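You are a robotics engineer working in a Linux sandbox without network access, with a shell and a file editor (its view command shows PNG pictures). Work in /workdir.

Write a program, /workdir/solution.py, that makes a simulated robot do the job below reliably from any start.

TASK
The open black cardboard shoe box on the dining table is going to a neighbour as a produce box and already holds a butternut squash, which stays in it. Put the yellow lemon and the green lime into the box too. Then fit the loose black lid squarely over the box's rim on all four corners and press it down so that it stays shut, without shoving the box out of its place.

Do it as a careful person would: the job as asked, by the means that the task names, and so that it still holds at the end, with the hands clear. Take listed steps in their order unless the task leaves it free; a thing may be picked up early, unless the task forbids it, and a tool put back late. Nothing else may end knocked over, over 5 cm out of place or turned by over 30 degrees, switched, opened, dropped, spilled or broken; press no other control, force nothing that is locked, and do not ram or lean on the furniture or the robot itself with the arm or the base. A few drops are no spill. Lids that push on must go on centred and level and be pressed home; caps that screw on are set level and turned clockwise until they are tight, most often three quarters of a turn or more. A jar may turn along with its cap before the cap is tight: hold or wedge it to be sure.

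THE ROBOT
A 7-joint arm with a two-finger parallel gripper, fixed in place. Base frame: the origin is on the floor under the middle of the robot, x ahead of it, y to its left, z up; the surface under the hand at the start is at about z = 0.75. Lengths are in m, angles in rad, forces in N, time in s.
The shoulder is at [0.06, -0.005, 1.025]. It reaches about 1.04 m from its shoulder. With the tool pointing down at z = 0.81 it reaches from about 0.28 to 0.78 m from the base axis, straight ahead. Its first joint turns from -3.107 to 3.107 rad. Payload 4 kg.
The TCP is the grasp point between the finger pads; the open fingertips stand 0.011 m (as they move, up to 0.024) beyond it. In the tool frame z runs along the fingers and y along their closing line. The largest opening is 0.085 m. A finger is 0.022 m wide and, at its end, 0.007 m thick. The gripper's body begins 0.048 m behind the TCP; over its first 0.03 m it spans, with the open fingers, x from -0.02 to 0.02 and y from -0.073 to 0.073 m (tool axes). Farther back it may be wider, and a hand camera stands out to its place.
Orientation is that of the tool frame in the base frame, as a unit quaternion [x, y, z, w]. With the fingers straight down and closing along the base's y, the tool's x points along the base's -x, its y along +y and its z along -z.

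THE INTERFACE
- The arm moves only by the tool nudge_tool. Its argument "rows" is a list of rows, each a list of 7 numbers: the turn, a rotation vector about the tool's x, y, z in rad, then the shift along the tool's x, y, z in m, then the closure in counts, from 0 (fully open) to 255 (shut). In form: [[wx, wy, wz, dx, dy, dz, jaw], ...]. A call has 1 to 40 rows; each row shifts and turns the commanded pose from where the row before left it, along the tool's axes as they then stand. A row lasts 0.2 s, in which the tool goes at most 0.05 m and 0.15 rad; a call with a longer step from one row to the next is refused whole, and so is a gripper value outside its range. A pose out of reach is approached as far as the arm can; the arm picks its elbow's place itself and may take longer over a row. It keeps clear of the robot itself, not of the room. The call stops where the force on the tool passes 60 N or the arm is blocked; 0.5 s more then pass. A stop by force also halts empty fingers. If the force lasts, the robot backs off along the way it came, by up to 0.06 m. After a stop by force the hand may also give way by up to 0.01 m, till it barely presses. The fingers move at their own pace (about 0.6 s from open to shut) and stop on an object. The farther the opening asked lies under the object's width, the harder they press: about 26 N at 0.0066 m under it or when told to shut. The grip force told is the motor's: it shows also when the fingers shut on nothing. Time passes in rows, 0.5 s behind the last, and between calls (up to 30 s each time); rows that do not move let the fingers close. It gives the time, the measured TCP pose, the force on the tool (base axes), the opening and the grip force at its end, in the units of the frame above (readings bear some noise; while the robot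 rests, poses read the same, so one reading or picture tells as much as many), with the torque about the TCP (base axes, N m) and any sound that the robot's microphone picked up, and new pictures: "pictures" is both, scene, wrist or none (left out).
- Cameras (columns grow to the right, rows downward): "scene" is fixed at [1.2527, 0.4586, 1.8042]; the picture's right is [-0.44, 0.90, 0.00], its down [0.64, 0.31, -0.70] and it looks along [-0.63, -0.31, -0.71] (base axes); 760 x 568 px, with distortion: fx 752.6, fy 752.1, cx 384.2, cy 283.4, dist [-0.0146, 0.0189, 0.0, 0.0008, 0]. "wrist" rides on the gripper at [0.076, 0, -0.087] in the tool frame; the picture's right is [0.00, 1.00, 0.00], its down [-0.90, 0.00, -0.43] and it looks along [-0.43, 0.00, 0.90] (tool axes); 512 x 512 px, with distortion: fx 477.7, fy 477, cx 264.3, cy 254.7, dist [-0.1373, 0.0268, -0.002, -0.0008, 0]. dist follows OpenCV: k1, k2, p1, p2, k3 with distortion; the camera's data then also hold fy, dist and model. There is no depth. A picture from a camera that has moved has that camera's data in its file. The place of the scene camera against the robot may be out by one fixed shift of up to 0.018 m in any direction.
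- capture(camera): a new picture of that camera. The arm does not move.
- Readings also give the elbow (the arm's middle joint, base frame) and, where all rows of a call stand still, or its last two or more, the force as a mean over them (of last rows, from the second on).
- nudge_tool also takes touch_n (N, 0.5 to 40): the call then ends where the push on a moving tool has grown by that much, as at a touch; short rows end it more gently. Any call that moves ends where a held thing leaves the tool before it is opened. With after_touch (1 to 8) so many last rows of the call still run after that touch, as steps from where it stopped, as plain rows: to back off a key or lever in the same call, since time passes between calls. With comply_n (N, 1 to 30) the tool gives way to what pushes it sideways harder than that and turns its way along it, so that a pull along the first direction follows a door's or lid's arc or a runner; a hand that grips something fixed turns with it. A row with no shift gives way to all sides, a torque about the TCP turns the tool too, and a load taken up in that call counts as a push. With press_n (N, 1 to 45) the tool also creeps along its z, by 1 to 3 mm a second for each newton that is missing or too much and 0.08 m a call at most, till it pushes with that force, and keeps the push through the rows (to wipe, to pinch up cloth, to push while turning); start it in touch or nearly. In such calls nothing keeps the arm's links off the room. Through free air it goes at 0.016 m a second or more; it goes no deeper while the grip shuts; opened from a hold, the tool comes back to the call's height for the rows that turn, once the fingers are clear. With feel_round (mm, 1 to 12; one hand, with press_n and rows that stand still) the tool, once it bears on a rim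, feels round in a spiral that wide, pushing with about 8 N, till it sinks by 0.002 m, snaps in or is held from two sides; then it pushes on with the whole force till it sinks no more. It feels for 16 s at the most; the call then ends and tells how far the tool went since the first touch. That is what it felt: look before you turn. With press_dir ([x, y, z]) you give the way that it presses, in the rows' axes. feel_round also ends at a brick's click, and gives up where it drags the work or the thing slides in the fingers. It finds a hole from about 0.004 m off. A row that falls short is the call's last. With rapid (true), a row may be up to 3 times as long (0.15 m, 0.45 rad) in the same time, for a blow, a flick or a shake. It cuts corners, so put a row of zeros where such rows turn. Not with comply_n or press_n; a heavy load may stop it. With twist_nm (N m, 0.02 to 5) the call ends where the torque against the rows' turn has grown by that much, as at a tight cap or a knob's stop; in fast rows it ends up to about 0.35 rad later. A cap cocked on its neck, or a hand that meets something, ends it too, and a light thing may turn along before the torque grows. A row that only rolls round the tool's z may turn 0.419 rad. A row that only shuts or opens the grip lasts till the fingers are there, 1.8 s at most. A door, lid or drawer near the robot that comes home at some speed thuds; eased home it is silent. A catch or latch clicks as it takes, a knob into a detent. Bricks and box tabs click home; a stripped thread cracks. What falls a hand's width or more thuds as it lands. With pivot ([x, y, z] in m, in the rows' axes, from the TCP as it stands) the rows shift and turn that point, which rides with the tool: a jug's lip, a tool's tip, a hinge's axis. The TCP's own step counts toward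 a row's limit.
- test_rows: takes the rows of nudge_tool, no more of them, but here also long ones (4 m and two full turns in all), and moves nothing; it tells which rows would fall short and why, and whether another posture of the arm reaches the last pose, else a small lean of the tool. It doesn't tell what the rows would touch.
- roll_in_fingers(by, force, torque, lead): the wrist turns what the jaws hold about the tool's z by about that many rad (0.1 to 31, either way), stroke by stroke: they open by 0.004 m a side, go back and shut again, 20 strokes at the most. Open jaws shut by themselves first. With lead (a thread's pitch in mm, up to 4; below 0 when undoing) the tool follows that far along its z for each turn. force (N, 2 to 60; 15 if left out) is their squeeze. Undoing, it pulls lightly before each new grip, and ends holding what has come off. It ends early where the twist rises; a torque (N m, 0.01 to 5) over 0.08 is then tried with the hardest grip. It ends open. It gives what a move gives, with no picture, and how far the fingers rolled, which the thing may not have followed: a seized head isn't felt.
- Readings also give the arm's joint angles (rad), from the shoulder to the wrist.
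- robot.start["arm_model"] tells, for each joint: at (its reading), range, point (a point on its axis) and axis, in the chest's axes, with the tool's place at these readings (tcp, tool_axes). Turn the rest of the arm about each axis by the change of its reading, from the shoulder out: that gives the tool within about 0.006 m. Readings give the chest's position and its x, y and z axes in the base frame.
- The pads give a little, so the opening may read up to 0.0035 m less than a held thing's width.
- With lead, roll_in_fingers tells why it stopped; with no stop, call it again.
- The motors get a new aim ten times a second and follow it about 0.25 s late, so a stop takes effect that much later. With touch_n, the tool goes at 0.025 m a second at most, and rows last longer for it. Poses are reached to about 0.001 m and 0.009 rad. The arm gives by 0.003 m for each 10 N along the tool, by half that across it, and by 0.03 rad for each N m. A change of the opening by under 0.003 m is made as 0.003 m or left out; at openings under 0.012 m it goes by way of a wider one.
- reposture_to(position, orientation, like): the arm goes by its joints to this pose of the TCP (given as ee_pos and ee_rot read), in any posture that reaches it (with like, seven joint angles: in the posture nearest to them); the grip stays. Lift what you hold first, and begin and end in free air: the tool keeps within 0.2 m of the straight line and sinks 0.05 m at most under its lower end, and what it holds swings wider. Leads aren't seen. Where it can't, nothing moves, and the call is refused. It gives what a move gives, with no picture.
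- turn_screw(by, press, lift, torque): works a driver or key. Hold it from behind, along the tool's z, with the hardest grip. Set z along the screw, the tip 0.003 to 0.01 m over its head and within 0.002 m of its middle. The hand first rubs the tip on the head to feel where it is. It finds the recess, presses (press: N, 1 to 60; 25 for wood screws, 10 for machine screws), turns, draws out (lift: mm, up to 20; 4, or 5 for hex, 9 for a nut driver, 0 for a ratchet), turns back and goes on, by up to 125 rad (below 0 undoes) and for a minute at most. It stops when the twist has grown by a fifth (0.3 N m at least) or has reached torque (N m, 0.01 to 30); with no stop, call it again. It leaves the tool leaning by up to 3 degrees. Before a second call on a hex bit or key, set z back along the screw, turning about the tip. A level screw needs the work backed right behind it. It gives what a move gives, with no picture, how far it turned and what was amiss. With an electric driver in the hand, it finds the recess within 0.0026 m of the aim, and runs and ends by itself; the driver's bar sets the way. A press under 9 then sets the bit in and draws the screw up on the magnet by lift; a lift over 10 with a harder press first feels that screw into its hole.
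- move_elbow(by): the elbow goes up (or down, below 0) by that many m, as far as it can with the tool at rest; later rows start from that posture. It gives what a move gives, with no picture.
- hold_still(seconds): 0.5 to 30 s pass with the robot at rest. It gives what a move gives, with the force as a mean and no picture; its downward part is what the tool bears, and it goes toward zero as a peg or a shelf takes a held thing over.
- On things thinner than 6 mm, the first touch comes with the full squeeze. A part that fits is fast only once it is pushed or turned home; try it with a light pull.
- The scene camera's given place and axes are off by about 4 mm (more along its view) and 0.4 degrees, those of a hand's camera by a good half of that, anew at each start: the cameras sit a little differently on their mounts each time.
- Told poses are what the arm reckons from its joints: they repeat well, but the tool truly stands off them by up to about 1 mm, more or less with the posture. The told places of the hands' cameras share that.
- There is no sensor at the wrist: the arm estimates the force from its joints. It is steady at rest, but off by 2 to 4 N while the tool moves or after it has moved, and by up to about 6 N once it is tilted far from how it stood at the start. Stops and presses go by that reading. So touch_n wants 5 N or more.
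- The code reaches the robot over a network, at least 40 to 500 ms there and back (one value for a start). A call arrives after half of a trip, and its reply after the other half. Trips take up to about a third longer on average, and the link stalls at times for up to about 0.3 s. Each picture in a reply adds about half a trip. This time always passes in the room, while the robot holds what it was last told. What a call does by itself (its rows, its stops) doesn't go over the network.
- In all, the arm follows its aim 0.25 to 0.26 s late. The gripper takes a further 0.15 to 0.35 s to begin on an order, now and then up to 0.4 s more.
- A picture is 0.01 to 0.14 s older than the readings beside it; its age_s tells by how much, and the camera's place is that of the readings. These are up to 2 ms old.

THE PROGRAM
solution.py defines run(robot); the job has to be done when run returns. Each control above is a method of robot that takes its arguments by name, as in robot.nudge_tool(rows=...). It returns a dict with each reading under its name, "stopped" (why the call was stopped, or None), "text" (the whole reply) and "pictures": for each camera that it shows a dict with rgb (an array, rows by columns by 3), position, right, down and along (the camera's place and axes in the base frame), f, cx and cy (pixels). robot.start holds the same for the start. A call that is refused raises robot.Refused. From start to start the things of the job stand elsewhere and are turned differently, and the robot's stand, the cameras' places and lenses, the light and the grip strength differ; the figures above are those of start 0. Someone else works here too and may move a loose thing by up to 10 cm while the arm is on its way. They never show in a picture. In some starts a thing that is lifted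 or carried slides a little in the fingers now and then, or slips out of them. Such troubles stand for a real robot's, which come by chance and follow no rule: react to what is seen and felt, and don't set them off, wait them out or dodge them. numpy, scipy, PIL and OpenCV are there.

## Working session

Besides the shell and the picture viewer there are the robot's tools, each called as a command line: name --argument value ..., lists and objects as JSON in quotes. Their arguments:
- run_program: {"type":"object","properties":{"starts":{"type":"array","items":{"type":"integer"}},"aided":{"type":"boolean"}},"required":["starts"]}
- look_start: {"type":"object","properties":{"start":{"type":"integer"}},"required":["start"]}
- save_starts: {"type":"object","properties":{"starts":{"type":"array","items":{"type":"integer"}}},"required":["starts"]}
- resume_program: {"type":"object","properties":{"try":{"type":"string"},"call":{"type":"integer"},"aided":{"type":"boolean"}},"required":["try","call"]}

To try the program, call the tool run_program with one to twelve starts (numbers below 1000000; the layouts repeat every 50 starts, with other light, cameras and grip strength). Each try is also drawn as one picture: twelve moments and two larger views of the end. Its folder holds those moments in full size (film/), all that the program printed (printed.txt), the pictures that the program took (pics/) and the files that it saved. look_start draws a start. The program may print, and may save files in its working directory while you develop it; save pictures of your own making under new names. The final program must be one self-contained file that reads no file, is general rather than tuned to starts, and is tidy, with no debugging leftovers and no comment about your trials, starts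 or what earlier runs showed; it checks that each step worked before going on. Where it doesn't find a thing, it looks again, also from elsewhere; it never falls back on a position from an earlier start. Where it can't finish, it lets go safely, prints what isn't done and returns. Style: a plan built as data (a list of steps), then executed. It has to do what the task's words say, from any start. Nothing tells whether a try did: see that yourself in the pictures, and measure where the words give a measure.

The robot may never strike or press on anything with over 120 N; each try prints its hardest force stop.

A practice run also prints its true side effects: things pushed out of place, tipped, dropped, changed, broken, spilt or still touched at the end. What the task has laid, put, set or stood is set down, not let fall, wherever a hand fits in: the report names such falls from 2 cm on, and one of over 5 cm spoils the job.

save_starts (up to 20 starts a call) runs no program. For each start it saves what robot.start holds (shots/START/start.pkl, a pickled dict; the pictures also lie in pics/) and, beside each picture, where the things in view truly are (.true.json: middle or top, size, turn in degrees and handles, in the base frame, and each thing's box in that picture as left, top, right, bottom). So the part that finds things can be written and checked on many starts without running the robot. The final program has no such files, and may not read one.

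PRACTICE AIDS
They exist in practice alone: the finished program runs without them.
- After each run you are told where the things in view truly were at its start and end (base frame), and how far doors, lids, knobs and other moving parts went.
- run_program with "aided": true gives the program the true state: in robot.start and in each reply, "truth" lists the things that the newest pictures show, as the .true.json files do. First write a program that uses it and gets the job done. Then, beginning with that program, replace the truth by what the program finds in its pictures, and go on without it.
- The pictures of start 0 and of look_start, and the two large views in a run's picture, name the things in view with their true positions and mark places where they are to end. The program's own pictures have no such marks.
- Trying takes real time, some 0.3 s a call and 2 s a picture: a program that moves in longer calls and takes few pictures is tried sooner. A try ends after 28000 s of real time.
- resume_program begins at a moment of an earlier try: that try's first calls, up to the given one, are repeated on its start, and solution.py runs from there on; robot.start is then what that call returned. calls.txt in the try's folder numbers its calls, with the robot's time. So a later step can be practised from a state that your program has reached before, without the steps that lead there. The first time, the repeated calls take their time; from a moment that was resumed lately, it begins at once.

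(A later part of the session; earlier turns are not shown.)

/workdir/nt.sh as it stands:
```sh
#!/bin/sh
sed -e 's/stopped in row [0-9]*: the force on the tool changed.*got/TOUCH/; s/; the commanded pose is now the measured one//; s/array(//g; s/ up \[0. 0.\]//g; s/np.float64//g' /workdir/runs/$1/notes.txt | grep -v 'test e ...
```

```bash
cd /workdir && ls && wc -l src/*.py && cat build.sh && ./nt.sh 042_start636 200 | tail -80
```

```text
build.sh
data
dev
exp.sh
mont.py
nt.sh
pics
runs
shots
solution.py
src
start0
v
  134 src/10_head.py
  324 src/20_arm.py
  399 src/30_vision.py
  153 src/40_room.py
  143 src/50_fruit.py
  134 src/60_lid.py
  531 src/70_steps.py
 1818 total
#!/bin/sh
cd /workdir; if [ "$1" = final ]; then cat src/*.py > solution.py; else cat src/*.py dev/hook.py > solution.py; fi; python -c "import solution" && wc -l solution.py
72 look_closely ('lemon', None)
79 look_closely ('lemon', '[ 0.6945 -0.048   0.7785] yaw -116.3')
79 plan_grasp ([ 0.695, -0.049,  0.783]), [-0.02,  0.16, -0.99]), [-0.28,  0.95,  0.15]))
102 plan_set_down ([0.508, 0.067, 0.786]), [ 0.06, -0.02, -1.  ]), 'w', 0.0637, 13.5)
105    T lemon [0.496, 0.074, 0.971] -120.0 114
105 watch False 0 8855
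109 nudge_tool 179 [0.507 0.066 0.789] w 0.0637 F [-0.1, 0.5, 1.1] TOUCH []
117    T lemon [0.508, 0.066, 0.78] -119.0 108
119 look_closely ('lemon', '[0.5091 0.0653 0.7785] yaw 49.5')
119 == put the lemon into the box True 193
120 watch False 0 8827
127 look_closely ('lime', '[0.7455 0.095  0.7735] yaw 115.9')
127 !!!! trouble lime_off
127 !!!! trouble box_moved
138 plan_grasp ([0.765, 0.115, 0.78 ]), [ 0.13,  0.06, -0.99]), [ 0.44, -0.9 ,  0.01]))
141    T lemon [0.508, 0.11, 0.78] -119.0 108
141    T shoe box [0.551, 0.154, 0.808] -90.0 0
141    T butternut squash [0.586, 0.152, 0.804] -90.0 0
143 watch True 3457 5320
145 fit_blocks (1, [True], [1.]))
153 look_closely ('lime', '[0.7461 0.0952 0.7735] yaw 117.0')
153 plan_grasp ([0.746, 0.096, 0.78 ]), [ 0.1 , -0.11, -0.99]), [-0.78, -0.63, -0.01]))
172 plan_set_down ([0.498, 0.206, 0.783]), [ 0.01, -0.01, -1.  ]), 'w', 0.0451, 14.3)
178    T lime [0.495, 0.208, 0.972] -14.0 9
178 watch False 0 7263
182 nudge_tool 301 [0.501 0.205 0.784] w 0.0451 F [-0.2, 0.1, 0.1] TOUCH []
190    T lime [0.501, 0.205, 0.777] -17.0 0
193 look_closely ('lime', '[0.5037 0.2045 0.7735] yaw -20.7')
193 == put the lime into the box True 316
197 fit_blocks (2, [False], [0.81]))
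200 fit_blocks (1, [True], [1.]))
200 plan_lid ((11.2), 1, [1., 0., 0.]), '[0.4509 0.44   0.786 ] yaw 0.0', '[0.5514 0.1546 0.866 ] yaw 89.7')
200 !!!! trouble lid_side
204 nudge_tool 339 [0.54  0.31  0.888] w 0.0 F [-0.8, -1.5, 3.7] TOUCH []
206 nudge_tool 342 [0.546 0.344 0.88 ] w 0.0 F [-1.1, 0.7, -0.9] stopped in row 12: the force on the tool passed its limit at 60 N (the readings are from after the stop) []
211    T lemon [0.495, 0.126, 0.78] -123.0 108
211    T shoe box [0.541, 0.167, 0.808] -94.0 0
211    T lime [0.495, 0.222, 0.777] -21.0 0
213    T butternut squash [0.576, 0.163, 0.804] -94.0 0
213 fit_blocks (2, [False], [0.76]))
215 fit_blocks (1, [True], [1.]))
216 plan_lid ((11.0), 1, [1., 0., 0.]), '[0.4509 0.4399 0.786 ] yaw 0.1', '[0.5413 0.1664 0.866 ] yaw 85.9')
221 watch False 0 26399
224 fit_held_lid (0.66, [-1.4, -3. ]))
228 fit_held_lid (0.61, [ 0.1, -1.2]))
242    T box lid [0.541, 0.165, 0.997] -94.0 1
242 watch False 0 6480
243 fit_held_lid (0.76, [-1.8, -1.1]))
246    T box lid [0.527, 0.184, 0.951] -94.0 12
246 fit_held_lid (0.7, [-1.7, -2.9]))
249    T box lid [0.525, 0.185, 0.953] -93.0 12
249 fit_held_lid (0.73, [-1.7, -2.1]))
252    T box lid [0.526, 0.185, 0.91] -93.0 12
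252 fit_held_lid (0.63, [-2. , -2.9]))
273    T box lid [0.542, 0.172, 0.867] -94.0 6
276 fit_blocks (2, [False], [1.]))
276 fit_blocks (2, [False], [1.]))
276 fit_blocks (2, [False], [1.]))
276 fit_blocks (2, [False], [1.]))
276 fit_blocks (2, [False], [1.]))
276 see_lid_on_box ('[0.5427 0.1744 0.8866] yaw 86.1 up [0.3 6.3]', [34., 34., -1., -1.]))
276 == lay the lid on the box True 446
293    T box lid [0.541, 0.166, 0.853] -94.0 0
295 fit_blocks (2, [False], [0.96]))
295 fit_blocks (2, [False], [0.97]))
295 fit_blocks (2, [False], [0.95]))
295 fit_blocks (2, [False], [0.97]))
295 fit_blocks (2, [False], [0.97]))
295 see_lid_on_box ('[0.542  0.1665 0.8726] yaw 85.9 up [0.2 0.2]', [3., 4., 2., 2.]))
295 == fit the lid over all four corners True 473
302 nudge_tool 485 [0.542 0.167 0.894] w 0.0 F [0.2, 0.2, 1.3] TOUCH []
303 nudge_tool 489 [0.542 0.167 0.892] w 0.0 F [-5.9, 0.4, 35.2] None ['heard: snap']
312 fit_blocks (2, [False], [0.94]))
312 fit_blocks (2, [False], [0.94]))
312 fit_blocks (2, [False], [0.95]))
312 fit_blocks (2, [False], [0.95]))
312 fit_blocks (2, [False], [0.95]))
312 see_lid_on_box ('[0.5428 0.1671 0.8715] yaw 85.9 up [0.2 0.1]', [1., 2., 1., 2.]))
312 == press the lid shut True 500
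rss 303 cpu 54
```

```bash
cd /workdir && cat src/10_head.py src/20_arm.py
```

```text
"""Put the lemon and the lime into the shoe box, fit the lid over its rim and press it shut."""
from functools import reduce
from itertools import islice, product
from typing import Callable, NamedTuple

import cv2
import numpy as np
from scipy import ndimage
from scipy.optimize import least_squares
from scipy.spatial import cKDTree
from scipy.spatial.transform import Rotation

# Sizes of the things (length, width, height), in m.
TABLE_Z = 0.75
BOX = np.array([0.311, 0.191, 0.116])
LID = np.array([0.319, 0.199, 0.036])
CARD = 0.003
RIM_Z = TABLE_Z + BOX[2]
SHUT_Z = RIM_Z + 0.004
FLAT = 0.025
TALLEST = 0.17
CLEAR_Z = TABLE_Z + TALLEST + 0.06

# The robot.
MAX_OPENING = 0.085
WRIST_BACK = 0.309
REACH = 0.728
SHOULDER = np.array([0.06, 0.0, 1.025])
PLATFORM = (np.array([0.045, 0.05, 0.71]), np.array([0.127, 0.172, 0.032]))
MAST = (np.array([-0.045, 0.175]), 0.025)
OPEN_AIR = np.array([0.42, 0.0, 1.25])

X, Y, UP = np.eye(3)
TOOL_DOWN = np.diag([-1.0, 1.0, -1.0])
CUBE = np.array(list(product((-1, 1), repeat=3)))


class Trouble(Exception):
    """A step did not work out."""


# ---------------------------------------------------------------------------------------------
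# Geometry
# ---------------------------------------------------------------------------------------------

def unit(v):
    return np.asarray(v, float) / np.linalg.norm(v)


def turn(axis, angle=1.0):
    return Rotation.from_rotvec(np.asarray(axis, float) * angle).as_matrix()


def turn_vector(R):
    return Rotation.from_matrix(R).as_rotvec()


def heading(angle):
    return np.array([np.cos(angle), np.sin(angle), 0.0])


def frame(z, y):
    """The axes with this z and a y as near to the given one as can be."""
    z = unit(z)
    y = unit(y - np.dot(y, z) * z)
    return np.column_stack([np.cross(y, z), y, z])


def block_gap(points, middle, half):
    """Distance of points from an axis-aligned block, negative inside it."""
    d = np.abs(points - middle) - half
    return np.linalg.norm(np.maximum(d, 0), axis=-1) + np.minimum(d.max(-1), 0)


def lattice(*axes):
    return np.stack(np.meshgrid(*axes, indexing="ij"), -1)


class Pose(NamedTuple):
    p: np.ndarray
    R: np.ndarray

    def __matmul__(self, other):
        return Pose(self.place(other.p), self.R @ other.R)

    def inverse(self):
        return Pose(-self.p @ self.R, self.R.T)

    def place(self, points):
        return np.asarray(points) @ self.R.T + self.p

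    def local(self, points):
        return (np.asarray(points) - self.p) @ self.R

    def shifted(self, by):
        return Pose(self.p + by, self.R)

    def at_height(self, z):
        return self.shifted((z - self.p[2]) * UP)

    def backed(self, by):
        return self.shifted(-by * self.R[:, 2])

    def changed(self, change):
        """The pose shifted by change[:3] and turned by change[3:], in its own axes."""
        return self @ Pose(np.asarray(change[:3], float), turn(change[3:]))

    @property
    def yaw(self):
        return np.arctan2(self.R[1, 0], self.R[0, 0])


def level_pose(x, y, z, yaw):
    return Pose(np.array([x, y, z]), turn(UP, yaw))


def both_ways(pose):
    """The two poses that a rectangle's outline stands for."""
    return pose, pose @ level_pose(0.0, 0.0, 0.0, np.pi)


def pointing(pose, way):
    """The one of them whose x runs more along this way."""
    return max(both_ways(pose), key=lambda option: option.R[:, 0] @ way)



def corners(pose):
    """The four corners of the top of a lid with this pose."""
    return pose.place(lattice([-0.5, 0.5], [-0.5, 0.5], [0.0]).reshape(-1, 3) * LID)


def apart(pose, other):
    return np.linalg.norm(corners(pose) - corners(other), axis=1).max()

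# ---------------------------------------------------------------------------------------------
# The arm
# ---------------------------------------------------------------------------------------------

NO_LOAD = np.zeros((0, 4))
GENTLE_N = 12.0
TOUCH_N = 7.0


def fingertip(opening):
    """How far the fingertips stand beyond the TCP."""
    return 0.024 - 0.053 * (1 - np.sqrt(1 - ((opening / 2 - 0.005) / 0.0572) ** 2))


def hand_blocks(opening):
    """The hand as blocks (middles, half sizes) in the tool frame, the two pads first."""
    pad, tip = opening / 2, fingertip(opening)
    fingers = [(0.011, pad, pad + 0.008, tip - 0.038, tip),
               (0.008, pad, pad + 0.014, tip - 0.040, tip - 0.012),
               (0.014, pad - 0.004, pad + 0.031, tip - 0.062, tip - 0.036)]
    spans = [((-x, side * y0, z0), (x, side * y1, z1))
             for x, y0, y1, z0, z1 in fingers for side in (-1, 1)]
    wide = max(pad + 0.031, 0.064)
    spans += [((-0.020, -wide, -0.100), (0.020, wide, -0.048)),
              ((-0.038, -0.042, -0.240), (0.038, 0.042, -0.098)),
              ((-0.056, -0.022, -0.118), (-0.030, 0.022, -0.078)),
              ((0.061, -0.022, -0.116), (0.098, 0.022, -0.081)),
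              ((0.030, -0.010, -0.128), (0.070, 0.010, -0.103)),
              ((0.030, -0.046, -0.166), (0.079, 0.046, -0.135))]
    low, high = np.array(spans).transpose(1, 0, 2)
    return (low + high) / 2, np.abs(high - low) / 2


def stretch(tcp, tool):
    """How far from the shoulder the wrist is with the tool at these places and axes."""
    return np.linalg.norm(tcp - WRIST_BACK * tool[..., 2] - SHOULDER, axis=-1)


class Kinematics:
    """Forward and inverse kinematics, for batches of postures."""

    def __init__(self, start):
        model = start["arm_model"]
        chest = Pose(np.array(start["chest position"]), np.array(start["chest axes"]).T)
        self.at = np.array(model["at"])
        self.low, self.high = np.array(model["range"]).T
        self.points = chest.place(model["point"])
        self.axes = np.array([unit(chest.R @ axis) for axis in model["axis"]])
        self.tool = chest @ Pose(np.array(model["tcp"]), turn(turn_vector(np.array(model["tool_axes"]).T)))

    def forward(self, q):
        """The TCPs, the tool axes, and each joint's point and axis."""
        q = np.atleast_2d(q)
        R, t = np.tile(np.eye(3), (len(q), 1, 1)), np.zeros((len(q), 3))
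        points, axes = [], []
        for i in range(7):
            points.append(R @ self.points[i] + t)
            axes.append(R @ self.axes[i])
            R = R @ turn(np.outer(q[:, i] - self.at[i], self.axes[i]))
            t = points[-1] - R @ self.points[i]
        return R @ self.tool.p + t, R @ self.tool.R, np.stack(points, 1), np.stack(axes, 1)

    def pose(self, q):
        tcp, tool, _, _ = self.forward(q)
        return Pose(tcp[0], turn(turn_vector(tool[0])))

    def inverse(self, pose, seeds):
        """The postures at this pose that the seeds lead to."""
        q = np.array(seeds, float)
        for _ in range(30):
            tcp, tool, points, axes = self.forward(q)
            miss = np.hstack([pose.p - tcp, 0.3 * turn_vector(pose.R @ tool.transpose(0, 2, 1))])
            J = np.concatenate([np.cross(axes, tcp[:, None] - points), 0.3 * axes], 2)
            step = (J @ np.linalg.solve(J.transpose(0, 2, 1) @ J + 4e-4 * np.eye(6), miss[..., None]))[..., 0]
            step *= np.minimum(1, 0.5 / (np.abs(step).max(1, keepdims=True) + 1e-9))
            q = np.clip(q + step, self.low + 0.02, self.high - 0.02)
        return q[np.linalg.norm(miss, axis=1) < 5e-4]

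    def links(self, q):
        """The upper arm, the forearm and the wrist as balls (centres, radii)."""
        tcp, tool, points, _ = self.forward(q)
        parts = [(points[:, 1], points[:, 3], 0.048, 8), (points[:, 3], points[:, 5], 0.046, 6),
                 (points[:, 5], tcp - 0.16 * tool[:, :, 2], 0.040, 4)]
        centres = [a[:, None] + np.linspace(0, 1, n)[:, None] * (b - a)[:, None] for a, b, _, n in parts]
        return np.concatenate(centres, 1), np.concatenate([[r] * n for _, _, r, n in parts])


class Arm:
    """Moves the robot, keeps it clear of the room and checks that it arrives."""

    HAND_BALLS = np.array([[0, -0.035, -0.005, 0.025], [0, 0.035, -0.005, 0.025], [0, -0.04, -0.06, 0.036],
                           [0, 0.04, -0.06, 0.036], [-0.015, 0, -0.11, 0.048], [0.078, 0, -0.1, 0.03],
                           [0.05, 0, -0.15, 0.045]])

    def __init__(self, robot, room):
        self.robot, self.room = robot, room
        self.kinematics = Kinematics(robot.start)
        self.random = np.random.default_rng(0)
        self.reading = robot.start
        self.aim = self.pose
        self.jaw = 0.0
        self.load = NO_LOAD
        self.heard_snap = False

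    @property
    def pose(self):
        return Pose(np.array(self.reading["ee_pos"]), Rotation.from_quat(self.reading["ee_rot"]).as_matrix())

    @property
    def posture(self):
        return np.array(self.reading["joint angles"])

    @property
    def opening(self):
        return self.reading["gripper_width"]

    @property
    def asked(self):
        return MAX_OPENING * (1 - self.jaw / 255)

    @property
    def holding(self):
        return self.reading["grip_force"] > 3 and self.opening > 0.02

    # Planning

    def balls(self, q):
        """The links, the hand and its load as balls (centres for each posture, radii)."""
        links, link_radii = self.kinematics.links(q)
        tcp, tool, _, _ = self.kinematics.forward(q)
        balls = np.vstack([self.HAND_BALLS, self.load])
        centres = np.concatenate([links, tcp[:, None] + balls[:, :3] @ tool.transpose(0, 2, 1)], 1)
        return centres, np.concatenate([link_radii, balls[:, 3]])

    def clearance(self, q, travelling=False):
        """How far each posture keeps from the room and from the robot itself.

        When travelling, all that moves has to stay above whatever may stand on the table.
        """
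        centres, radii = self.balls(q)
        elbow, wrist, hand = 7, 17, 18
        room = self.room.headroom(centres) - radii if travelling else self.room.gap(centres[:, :hand]) - radii[:hand]
        mast = np.linalg.norm(centres[..., :2] - MAST[0], axis=-1) - MAST[1]
        stand = np.minimum(block_gap(centres, *PLATFORM), mast) + 0.015 - radii
        column = block_gap(centres, SHOULDER - 0.13 * UP, [0.0, 0.0, 0.15]) - 0.05 - radii
        upper_arm = np.linalg.norm(centres[:, wrist:, None] - centres[:, None, :elbow + 1], axis=-1).min(2)
        ahead = centres[:, elbow:, 0] + 0.27
        elbow_ahead = np.where(centres[:, elbow, 2] < 1.3, centres[:, elbow, 0] + 0.09, 1)
        return np.column_stack([room, stand, column[:, elbow + 3:], upper_arm - 0.05 - radii[wrist:], ahead,
                                elbow_ahead]).min(1)

    def strain(self, q):
        """A cost that rises near obstacles and near the joints' ends."""
        to_end = np.minimum(q - self.kinematics.low, self.kinematics.high - q)
        gap = self.clearance(q)
        return np.where(gap > 0, 4 * np.exp(-gap / 0.02) + 2 * np.exp(-to_end / 0.15).sum(1), np.inf)

    def chain(self, poses, from_here=False):
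        """The cost and the postures of the easiest unbroken way through these poses, or None."""
        if max(stretch(pose.p, pose.R) for pose in poses) > REACH:
            return None
        here, layers = self.posture, []
        last, total = here[None], np.zeros(1)
        for i, pose in enumerate(poses):
            free = i == 0 and not from_here
            near = last[self.random.integers(len(last), size=max(len(last), 60))]
            seeds = np.vstack([last, near + self.random.normal(0, 0.3 if i == 0 else 0.15, near.shape)])
            if free:
                seeds = np.vstack([seeds, self.random.uniform(self.kinematics.low, self.kinematics.high, (300, 7))])
            q = self.kinematics.inverse(pose, seeds)
            if not len(q):
                return None
            steps = np.abs(q[:, None] - last)
            if free:
                costs = 0.25 * np.linalg.norm(steps, axis=2)
            else:
                costs = total + np.where(steps.max(2) < 0.7, (steps ** 2).sum(2), np.inf)
            total = costs.min(1) + self.strain(q)
            order = np.argsort(total)[:np.isfinite(total).sum()]
            if not len(order):
                return None
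            keep = order[np.unique(np.round(q[order] / 0.18), axis=0, return_index=True)[1]]
            last, total = q[keep], total[keep]
            layers.append((last, costs.argmin(1)[keep]))
        i, postures = total.argmin(), []
        for q, before in reversed(layers):
            postures.insert(0, q[i])
            i = before[i]
        return total.min(), postures

    def routes(self, goal):
        """Clear ways in joint space from here to a posture, as lists of postures, the shortest first."""
        here = self.posture
        need = min(0.03, self.clearance(np.array([here, goal]), True).min() - 0.004)
        along = np.linspace(0, 1, 16)[:, None]
        spread = self.random.uniform(0.05, 0.9, (600, 1)) * self.random.normal(size=(600, 7))
        vias = here + self.random.uniform(0.2, 0.8, (600, 1)) * (goal - here) + spread
        vias = np.clip(vias, self.kinematics.low + 0.1, self.kinematics.high - 0.1)
        length = np.linalg.norm(vias - here, axis=1) + np.linalg.norm(vias - goal, axis=1)
        for way in [[goal]] + [[via, goal] for via in vias[np.argsort(length)]]:
            q = np.vstack([a + along * (b - a) for a, b in zip([here] + way, way)])
            if self.clearance(q, True).min() >= need:
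                yield way

    # Moving

    def note(self, reading):
        self.reading = reading
        self.heard_snap |= "snap" in reading["text"]

    def reposture(self, q, pose=None, halvings=2):
        """Goes to a posture by the joints, in shorter stages if the whole way is refused."""
        pose = pose or self.kinematics.pose(q)
        for _ in range(3):
            try:
                self.note(self.robot.reposture_to(position=pose.p.tolist(), like=q.tolist(),
                                                  orientation=Rotation.from_matrix(pose.R).as_quat().tolist()))
            except self.robot.Refused:
                if not halvings:
                    raise
                self.reposture((self.posture + q) / 2, halvings=halvings - 1)
                return self.reposture(q, pose, halvings - 1)
            self.aim = self.pose
            self.check_stop()
            if self.arrived(pose):
                return None
        raise Trouble("the arm did not arrive")

    def follow(self, way, pose):
        """Goes along a route that ends at this pose; tells whether the robot took all of it."""
        try:
            for end in way:
                steps = np.linspace(self.posture, end, 2 + int(np.abs(end - self.posture).max() / 0.9))[1:]
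                for i, q in enumerate(steps, 1):
                    self.reposture(q, pose if end is way[-1] and i == len(steps) else None)
        except self.robot.Refused:
            return False
        return True

    def travel(self, goal, pose):
        """Goes through free air to a posture that has this pose, edging towards open air while no route is taken."""
        for skip in (0, 1, 0, 5, 0, 20, 0):
            way = next(islice(self.routes(goal), skip, None), None)
            if way and self.follow(way, pose):
                return
            if skip:
                self.line(self.aim.shifted(0.4 * (OPEN_AIR - self.aim.p)))
        raise Trouble("the arm finds no clear way")

    def step_to(self, q, pose):
        """Goes to a pose close by, in this posture if the robot takes it."""
        if not self.follow([q], pose):
            self.line(pose, step=0.02, swing=0.06)

    def rows(self, goal, step, swing):
        spin = turn_vector(self.aim.R.T @ goal.R)
        shift = goal.p - self.aim.p
        count = int(max(np.linalg.norm(shift) / step, np.linalg.norm(spin) / swing)) + 1
        return [[*(spin / count).tolist(), *(shift / count @ self.aim.R @ turn(spin, i / count)).tolist(), self.jaw]
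                for i in range(count)]

    def line(self, goal, step=0.03, swing=0.1, touch=None):
        """Goes straight to a pose. With touch, a push of so many N ends the move; it tells whether one did."""
        for _ in range(5):
            rows = self.rows(goal, step, swing)[:40]
            if "every row is in reach" not in self.robot.test_rows(rows=rows)["text"]:
                raise Trouble("the arm cannot follow a straight line here")
            self.nudge(rows, **({"touch_n": touch} if touch else {}))
            if touch and "force" in (self.reading["stopped"] or ""):
                return True
            self.check_stop()
            if self.arrived(goal):
                return False
        raise Trouble("the hand did not arrive")

    def nudge(self, rows, **options):
        self.note(self.robot.nudge_tool(rows=rows, **options))
        self.aim = self.pose

    def arrived(self, goal):
        off = goal.inverse() @ self.pose
        there = np.linalg.norm(off.p) < 0.005 and np.linalg.norm(turn_vector(off.R)) < 0.03
        self.aim = goal if there else self.pose
        return there

    def check_stop(self):
        """Raises if the last move was stopped, unless for a held thing that turns out not to be lost."""
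        why = self.reading["stopped"]
        if why and ("left the tool" not in why or (len(self.load) and not self.regrip())):
            raise Trouble(f"the arm was stopped ({why})")

    def check_holding(self):
        if not self.holding:
            raise Trouble("what the fingers held has slipped out")

    def set_opening(self, opening):
        self.jaw = float(np.clip(255 * (1 - opening / MAX_OPENING), 0, 255))
        self.note(self.robot.nudge_tool(rows=[[0, 0, 0, 0, 0, 0, self.jaw]] * 5))

    def rise(self, z=CLEAR_Z):
        """Goes straight up to this height, drawing in towards the shoulder if it is out of reach."""
        if self.aim.p[2] < z - 0.005:
            goal = self.aim.at_height(z)
            inwards = unit((SHOULDER - goal.backed(WRIST_BACK).p) * [1, 1, 0])
            while stretch(*goal) > REACH - 0.01:
                goal = goal.shifted(0.01 * inwards)
            self.line(goal)

    def shut(self):
        self.set_opening(0.0)

    def squeeze(self):
        """Closes the fingers in small steps till they hold a fruit without bruising it; tells whether they do."""
        while self.asked > 0.03:
            if self.reading["grip_force"] >= GENTLE_N:
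                return True
            self.set_opening(self.asked - 0.0031)
        return False

    def regrip(self):
        """Lets the fingers settle and take up any slack; tells whether they still hold something."""
        self.set_opening(self.asked)
        return self.squeeze() or self.holding
```

```bash
cd /workdir && cat src/30_vision.py
```

```text
# ---------------------------------------------------------------------------------------------
# Pictures
# ---------------------------------------------------------------------------------------------

WOOD_RGB = np.array([1.0, 0.68, 0.42])


def hue_saturation_value(rgb):
    return np.moveaxis(cv2.cvtColor(rgb.astype(np.float32), cv2.COLOR_RGB2HSV), -1, 0)


def between(values, low, high):
    return (values > low) & (values < high)


def disc(radius):
    return cv2.getStructuringElement(cv2.MORPH_ELLIPSE, (2 * radius + 1, 2 * radius + 1))


def camera_pose(picture):
    axes = np.column_stack([picture["right"], picture["down"], picture["along"]])
    return Pose(np.array(picture["position"], float), turn(turn_vector(axes)))


class Camera:
    """What is known about a camera: its colour gains and the error of its mount."""

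    def __init__(self):
        self.gains = np.ones(3)
        self.error = np.zeros(6)

    def balance(self, views):
        """Sets the gains so that the table's wood has its usual tone in these views."""
        rgb = np.concatenate([cv2.blur(view.raw, (4, 4))[::4, ::4] for view in views]) / 255
        hue, saturation, value = hue_saturation_value(rgb)
        wood = rgb[between(hue, 12, 34) & between(saturation, 0.42, 0.8) & between(value, 0.2, 0.9)]
        if len(wood) > 1000:
            self.gains = WOOD_RGB / np.median(wood / wood[:, :1], 0)


class View:
    """One picture, with the means to go between its pixels and the base frame."""

    def __init__(self, picture, camera, hand=None):
        self.camera, self.told = camera, camera_pose(picture)
        self.matrix = np.array([[picture["f"], 0, picture["cx"]],
                                [0, picture.get("fy", picture["f"]), picture["cy"]], [0, 0, 1]])
        self.distortion = np.array(picture.get("dist", np.zeros(5)), float)
        self.raw = np.array(picture["rgb"], np.uint8)
        self.clear = np.zeros(self.raw.shape[:2], np.uint8)
        self.clear[2:-2, 2:-2] = 1
        if hand:
            self.hide_fingers(*hand)

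    def colours(self):
        """The picture with the camera's colour cast taken out, from 0 to 1."""
        levels = np.linspace(0, 1, 256)[:, None]
        table = np.where(levels > 0.97, levels, np.minimum(levels * self.camera.gains, 1))
        return cv2.LUT(self.raw, table[None].astype(np.float32))

    def tones(self):
        """Hue, saturation and value."""
        return hue_saturation_value(cv2.GaussianBlur(self.colours(), (0, 0), 1.0))

    def hide_fingers(self, tool, opening):
        for middle, half in list(zip(*hand_blocks(opening)))[:6]:
            self.clear[self.silhouette(tool.place(middle + CUBE * (half + 0.003)), self.told)] = 0

    def silhouette(self, corners, pose=None):
        """The pixels that a convex body with these corners covers."""
        hull = cv2.convexHull(self.project(corners, pose).astype(np.int32))
        return cv2.fillConvexPoly(np.zeros_like(self.clear), hull, 1) > 0

    @property
    def pose(self):
        return self.told.changed(self.camera.error)

    def project(self, points, pose=None):
        local = (pose or self.pose).local(points)
        x, y = (local[..., i] / np.maximum(local[..., 2], 1e-3) for i in (0, 1))
        k1, k2, p1, p2, k3 = self.distortion
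        r2 = np.minimum(x * x + y * y, 1.5)
        radial = 1 + k1 * r2 + k2 * r2 ** 2 + k3 * r2 ** 3
        bent = np.stack([x * radial + 2 * p1 * x * y + p2 * (r2 + 2 * x * x),
                         y * radial + p1 * (r2 + 2 * y * y) + 2 * p2 * x * y], -1)
        return np.clip(bent * np.diag(self.matrix)[:2] + self.matrix[:2, 2], -3000, 3000)

    def rays(self, pixels):
        flat = cv2.undistortPoints(np.array(pixels, float).reshape(-1, 1, 2), self.matrix, self.distortion)[:, 0]
        rays = np.column_stack([flat, np.ones(len(flat))]) @ self.pose.R.T
        return rays / np.linalg.norm(rays, axis=1, keepdims=True)

    @staticmethod
    def read(image, pixels):
        """The image's values at a 2-d array of pixels."""
        return cv2.remap(image.astype(np.float32), pixels.astype(np.float32), None, cv2.INTER_LINEAR)

    def wood(self):
        hue, saturation, _ = self.tones()
        return between(hue, 19, 32) & between(saturation, 0.40, 0.72)

    def cardboard(self):
        hue, saturation, _ = self.tones()
        return between(hue, 31, 42) & between(saturation, 0.33, 0.85)

    def black(self):
        _, saturation, value = self.tones()
        return (saturation < 0.33) & (value < 0.5)

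    def vividness(self):
        """Brightness plus colourfulness: low only on black."""
        red, green, blue = cv2.split(self.colours())
        return 2 * np.maximum(np.maximum(red, green), blue) - np.minimum(np.minimum(red, green), blue)


def mosaic(views, images, points):
    """The mean of the views' images at a 2-d array of points, and which points were seen at all."""
    total, weight = 0, 0
    for view, image in zip(views, images):
        pixels = view.project(points)
        seen = view.read(view.clear, pixels)
        total, weight = total + seen * view.read(image, pixels), weight + seen
    return total / np.maximum(weight, 1e-6), weight > 0.5


# ---------------------------------------------------------------------------------------------
# Finding the table's edge, the box, the lid and the squash
# ---------------------------------------------------------------------------------------------

CELL = 0.004
GROUND = lattice(np.arange(0.05, 1.2, CELL), np.arange(-0.7, 0.85, CELL), [0.0])[:, :, 0]


def best_match(image, seen, depth_in_shape, reach, yaws, band=0.014, fill=0.0):
    """Where and how turned a shape stands out best from its surround: score, cell and yaw."""
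    span = np.arange(-int(reach / CELL), int(reach / CELL) + 1) * CELL
    offsets = lattice(span, span, [0.0])[:, :, 0]
    image, seen = (image * seen).astype(np.float32), seen.astype(np.float32)

    def mean(region):
        kernel = (region / region.sum()).astype(np.float32)
        cover = cv2.filter2D(seen, -1, kernel, borderType=cv2.BORDER_CONSTANT)
        return cv2.filter2D(image, -1, kernel, borderType=cv2.BORDER_CONSTANT) / np.maximum(cover, 1e-3), cover

    best = (-np.inf, None, None)
    for yaw in yaws:
        depth = depth_in_shape(offsets @ turn(UP, yaw))
        inside, cover_in = mean(between(depth, 0, band) + fill * (depth > 0))
        outside, cover_out = mean(between(depth, -band, 0))
        score = (inside - outside) * np.minimum(1, np.minimum(cover_in, cover_out) / 0.8)
        if score.max() > best[0]:
            best = (score.max(), np.unravel_index(score.argmax(), score.shape), yaw)
    return best


def find_rectangle(views, masks, size, z):
    """The rough pose of a level rectangle at this height that the masks fill, or None."""
    image, seen = mosaic(views, masks, GROUND + z * UP)
    seen &= block_gap(GROUND[..., :2], PLATFORM[0][:2], PLATFORM[1][:2]) > 0
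    score, cell, yaw = best_match(image, seen, lambda p: -block_gap(p[..., :2], 0, size[:2] / 2), 0.21,
                                  np.radians(np.arange(0, 180, 3)), fill=0.3)
    return level_pose(*GROUND[cell][:2], z, yaw) if score > 0.4 else None


def find_table_edge(views):
    """A frame on the table's near edge whose x points onto the table, or None.

    The edge is the line with most wood just inside it, most floor just outside it, and no wood farther out.
    """
    wood, seen = mosaic(views, [view.wood() for view in views], GROUND + TABLE_Z * UP)
    points, wood, best = GROUND[seen], wood[seen], (60, None)
    for yaw in np.radians(np.arange(-45, 45, 0.5)):
        row = np.round(points @ heading(yaw) / CELL).astype(int) + 200
        wood_before, floor_before = (np.cumsum(np.bincount(row, cells, 500)) for cells in (wood, 1 - wood))
        inside, outside = wood_before[6:] - wood_before[3:-3], floor_before[3:-3] - floor_before[:-6]
        score = np.minimum(inside, outside) - (wood_before[3:-3] - wood_before[:-6]) - 0.1 * wood_before[:-6]
        if score.max() > best[0]:
            best = (score.max(), Pose((score.argmax() - 196.5) * CELL * heading(yaw) + TABLE_Z * UP, turn(UP, yaw)))
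    return best[1]


SQUASH_BALLS = np.array([(-0.064, 0.051), (-0.045, 0.049), (-0.025, 0.043), (-0.005, 0.037), (0.015, 0.033),
                         (0.035, 0.031), (0.055, 0.030), (0.075, 0.028)])
SQUASH_Z = TABLE_Z + 0.054


def depth_in_squash(points):
    return np.max([r - np.linalg.norm(points - x * X, axis=-1) for x, r in SQUASH_BALLS], 0)


def find_squash(view, box):
    """The pose of the squash (x towards its neck) in a view from above the box, or None."""
    spots = lattice(*(np.arange(-s / 2, s / 2, CELL) for s in BOX[:2]), [SQUASH_Z - RIM_Z])[:, :, 0]
    light, seen = mosaic([view], [np.log(view.tones()[2] + 0.02)], box.place(spots))
    score, cell, yaw = best_match(light, seen, depth_in_squash, 0.14, np.radians(np.arange(0, 360, 5)), band=0.01)
    return box @ Pose(spots[cell], turn(UP, yaw)) if score > 0.25 else None


def outline(size, pose, eye, open_top):
    """Points on the edges of a black block that show from the eye: place, direction, way to the black side.

    The block's frame lies in the middle of its top. An open top shows as a black-to-brown step all round.
    """
    eye, half, edges = pose.local(eye), size / 2, []
    middle = -half[2] * UP
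    faces = [(axis, side) for axis in range(3) for side in (-1, 1)]
    facing = {(axis, side): side * (eye - middle)[axis] > half[axis] for axis, side in faces}
    for a, b in product(faces, faces):
        if a[0] >= b[0]:
            continue
        out_a, out_b = (side * np.eye(3)[axis] for axis, side in (a, b))
        along = np.eye(3)[3 - a[0] - b[0]]
        centre = middle + (out_a + out_b) * half
        if open_top and b == (2, 1):
            centre, black_side = centre - 0.0015 * out_a, out_a
        elif facing[a] != facing[b]:
            black_side = -(out_a + out_b)
            centre = centre + 0.0005 * black_side
        else:
            continue
        reach = along @ half - 0.008
        edges += [(centre + t * along, along, black_side) for t in np.arange(-reach, reach, 0.008)]
    return np.array(edges).transpose(1, 0, 2)


def seek_edges(view, pose, edges, width):
    """Where the edges show in the view, sought so many pixels to either side.

    Gives the edge points that were found, their pixels, the pixel normals, and how many were in sight.
    """
    points, along, black_side = edges
    pixels = view.project(pose.place(points))
    tangent = view.project(pose.place(points + 0.002 * along)) - pixels
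    tangent /= np.linalg.norm(tangent, axis=1, keepdims=True) + 1e-9
    normal = tangent[:, ::-1] * [1, -1]
    normal *= np.sign(np.sum(normal * (pixels - view.project(pose.place(points + 0.002 * black_side))), 1))[:, None]
    across = np.arange(-width - 1, width + 1.01, 0.25)
    lines = pixels[:, None] + across[:, None] * normal[:, None]
    image = view.vividness()
    profile = np.mean([view.read(image, lines + t * tangent[:, None]) for t in range(-2, 3)], 0)
    rise = ndimage.gaussian_filter1d(np.sqrt(profile + 0.02), 3, order=1)[:, 4:-4] * 4
    in_sight = view.read(view.clear, lines).min(1) > 0.9
    found = in_sight & (rise.max(1) > 0.02) & between(rise.argmax(1), 0, rise.shape[1] - 1)
    hits = pixels + across[4 + rise.argmax(1), None] * normal
    return points[found], hits[found], normal[found], in_sight.sum()


LEVEL = [0, 1, 5]
FREE = [0, 1, 2, 3, 4, 5]
MOUNT_SPREAD = np.array([0.002, 0.002, 0.003, 0.004, 0.004, 0.004])


def fit_blocks(views, blocks, calibrate=False, widths=(14, 8, 4, 3)):
    """Fits blocks (size, open top, rough pose, free axes) to their outlines, and if asked the camera's mount.

    Gives their poses, and for each the share of its outline in sight that was found where it belongs.
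    """
    camera, poses = views[0].camera, [block[2] for block in blocks]
    starts = np.cumsum([0] + [len(block[3]) for block in blocks])

    def unpack(x):
        changes = np.zeros((len(blocks), 6))
        for change, block, start in zip(changes, blocks, starts):
            change[block[3]] = x[start:start + len(block[3])]
        return [pose.changed(c) for pose, c in zip(poses, changes)], x[-6:] if calibrate else camera.error

    def misses(x):
        moved, error = unpack(x)
        return [np.sum((view.project(moved[i].place(points), view.told.changed(error)) - hits) * normal, 1)
                for i, view, (points, hits, normal, _) in sought]

    def residuals(x):
        prior = [x[:starts[-1]] / 0.05] + ([x[-6:] / MOUNT_SPREAD] * 8 if calibrate else [])
        return np.concatenate(misses(x) + prior)

    for width in widths:
        sought = [(i, view, seek_edges(view, poses[i], outline(size, poses[i], view.pose.p, open_top), width))
                  for i, (size, open_top, _, _) in enumerate(blocks) for view in views]
        first = np.concatenate([np.zeros(starts[-1]), camera.error if calibrate else []])
        x = least_squares(residuals, first, loss="cauchy", f_scale=width / 4, x_scale=0.001, max_nfev=25).x
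        last = misses(x)
        poses, camera.error = unpack(x)
    good, in_sight = np.zeros((2, len(blocks)))
    for (i, _, found), miss in zip(sought, last):
        good[i] += np.sum(np.abs(miss) < 1.5)
        in_sight[i] += found[3]
    return poses, good / np.maximum(in_sight, 60)


# ---------------------------------------------------------------------------------------------
# Finding the fruit and the things that stand around
# ---------------------------------------------------------------------------------------------

class Fruit(NamedTuple):
    name: str
    length: float
    width: float
    hues: tuple
    core_hues: tuple
    saturation: float

    @property
    def radii(self):
        return np.array([self.length, self.width, self.width]) / 2

    @property
    def opening(self):
        return min(self.length + 0.019, MAX_OPENING)


LEMON = Fruit("lemon", 0.084, 0.057, (39, 66), (41, 58), 0.66)
LIME = Fruit("lime", 0.059, 0.047, (48, 110), (67, 105), 0.58)


class Sighting(NamedTuple):
    eye: np.ndarray
    ray: np.ndarray
    distance: float
    long_axis: np.ndarray

    def at_height(self, z):
        return self.eye + self.ray * (z - self.eye[2]) / self.ray[2]

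    def misses(self, point):
        return np.linalg.norm(np.cross(point - self.eye, self.ray))


def fruit_mask(view, fruit):
    """The pixels of the fruit's colour, with the highlights among them."""
    hue, saturation, value = view.tones()
    coloured = between(hue, *fruit.hues) & (saturation > fruit.saturation - 0.33) & (value > 0.12)
    strong = coloured & between(hue, *fruit.core_hues) & (saturation > fruit.saturation)
    strong = ndimage.binary_opening(strong, disc(2))
    near = ndimage.distance_transform_edt(~strong) < 18
    patches, _ = ndimage.label(coloured & (near | (value > 0.92)))
    mask = ndimage.binary_fill_holes(np.isin(patches, patches[strong]))
    return cv2.morphologyEx(mask.astype(np.uint8), cv2.MORPH_OPEN, disc(3))


def sight_fruit(view, fruit):
    """The whole, oval patches of the fruit's colour that have its size somewhere just above the table."""
    sightings = []
    for contour in cv2.findContours(fruit_mask(view, fruit), cv2.RETR_EXTERNAL, cv2.CHAIN_APPROX_NONE)[0]:
        hull = cv2.convexHull(contour)
        if cv2.contourArea(contour) < max(120, 0.85 * cv2.contourArea(hull)):
            continue
        if view.read(view.clear, contour).min() < 0.5:
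            continue
        rays = view.rays(hull)
        axes = frame(rays.mean(0), view.pose.R[:, 1])
        local = rays @ axes
        m = cv2.moments((1000 * local[:, :2] / local[:, 2:]).astype(np.float32))
        spread, ways = np.linalg.eigh(np.array([[m["mu20"], m["mu11"]], [m["mu11"], m["mu02"]]]) / m["m00"])
        across, lengthways = 4 * np.sqrt(spread) / 1000 + 1 / view.matrix[0, 0]
        ray = unit(axes @ [m["m10"] / m["m00"], m["m01"] / m["m00"], 1000])
        distance = fruit.width / across
        on_table = (TABLE_Z + fruit.width / 2 - view.pose.p[2]) / min(ray[2], -0.05)
        if 0.68 < distance / on_table < 1.2 and lengthways / across < 1.15 * fruit.length / fruit.width:
            long_axis = axes[:, :2] @ ways[:, 1]
            sightings.append(Sighting(view.pose.p, ray, distance, unit(long_axis - ray * long_axis[2] / ray[2])))
    return sightings


def triangulate(sightings):
    """The point nearest to the sightings' rays, and by how much it misses them."""
    aside = [np.eye(3) - np.outer(s.ray, s.ray) for s in sightings]
    point = np.linalg.lstsq(sum(aside), sum(A @ s.eye for A, s in zip(aside, sightings)), rcond=None)[0]
    return point, max(np.linalg.norm(A @ (point - s.eye)) for A, s in zip(aside, sightings))


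def bare_table(view):
    """The pixels that show nothing but the table's top. Glass gives itself away by its edges."""
    light = cv2.GaussianBlur(np.log(view.tones()[2] + 0.03), (0, 0), 0.8)
    smooth = np.abs(light - cv2.GaussianBlur(light, (0, 0), 2.5)) < 0.03
    bare = (view.wood() & smooth & (view.clear > 0)).astype(np.uint8)
    return cv2.dilate(cv2.erode(bare, disc(9)), disc(7))


def find_clutter(views):
    """Points that fill whatever stands on the table: the space through which no view sees the bare top.

    Patches as wide as a plate or a napkin are taken to be flat.
    """
    masks = [bare_table(view) for view in views]
    standing, points = np.ones(GROUND.shape[:2], np.uint8), []
    for layer, height in enumerate(np.arange(0.008, TALLEST, 0.008)):
        cells = np.nonzero(cv2.dilate(standing, disc(1)))
        spots = GROUND[cells] + (TABLE_Z + height) * UP
        rows = np.resize(spots, (len(spots) // 1000 + 1, 1000, 3))
        free = np.any([view.read(mask, view.project(rows)) > 0.9 for view, mask in zip(views, masks)], 0)
        standing[cells] = ~free.ravel()[:len(spots)]
        if layer == 0:
            standing = cv2.morphologyEx(standing, cv2.MORPH_OPEN, disc(1))
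            flat = cv2.dilate(cv2.erode(standing, disc(17)), disc(20))
        if height > FLAT:
            standing[flat > 0] = 0
        points.append(GROUND[standing > 0] + (TABLE_Z + height) * UP)
    return np.vstack(points)
```

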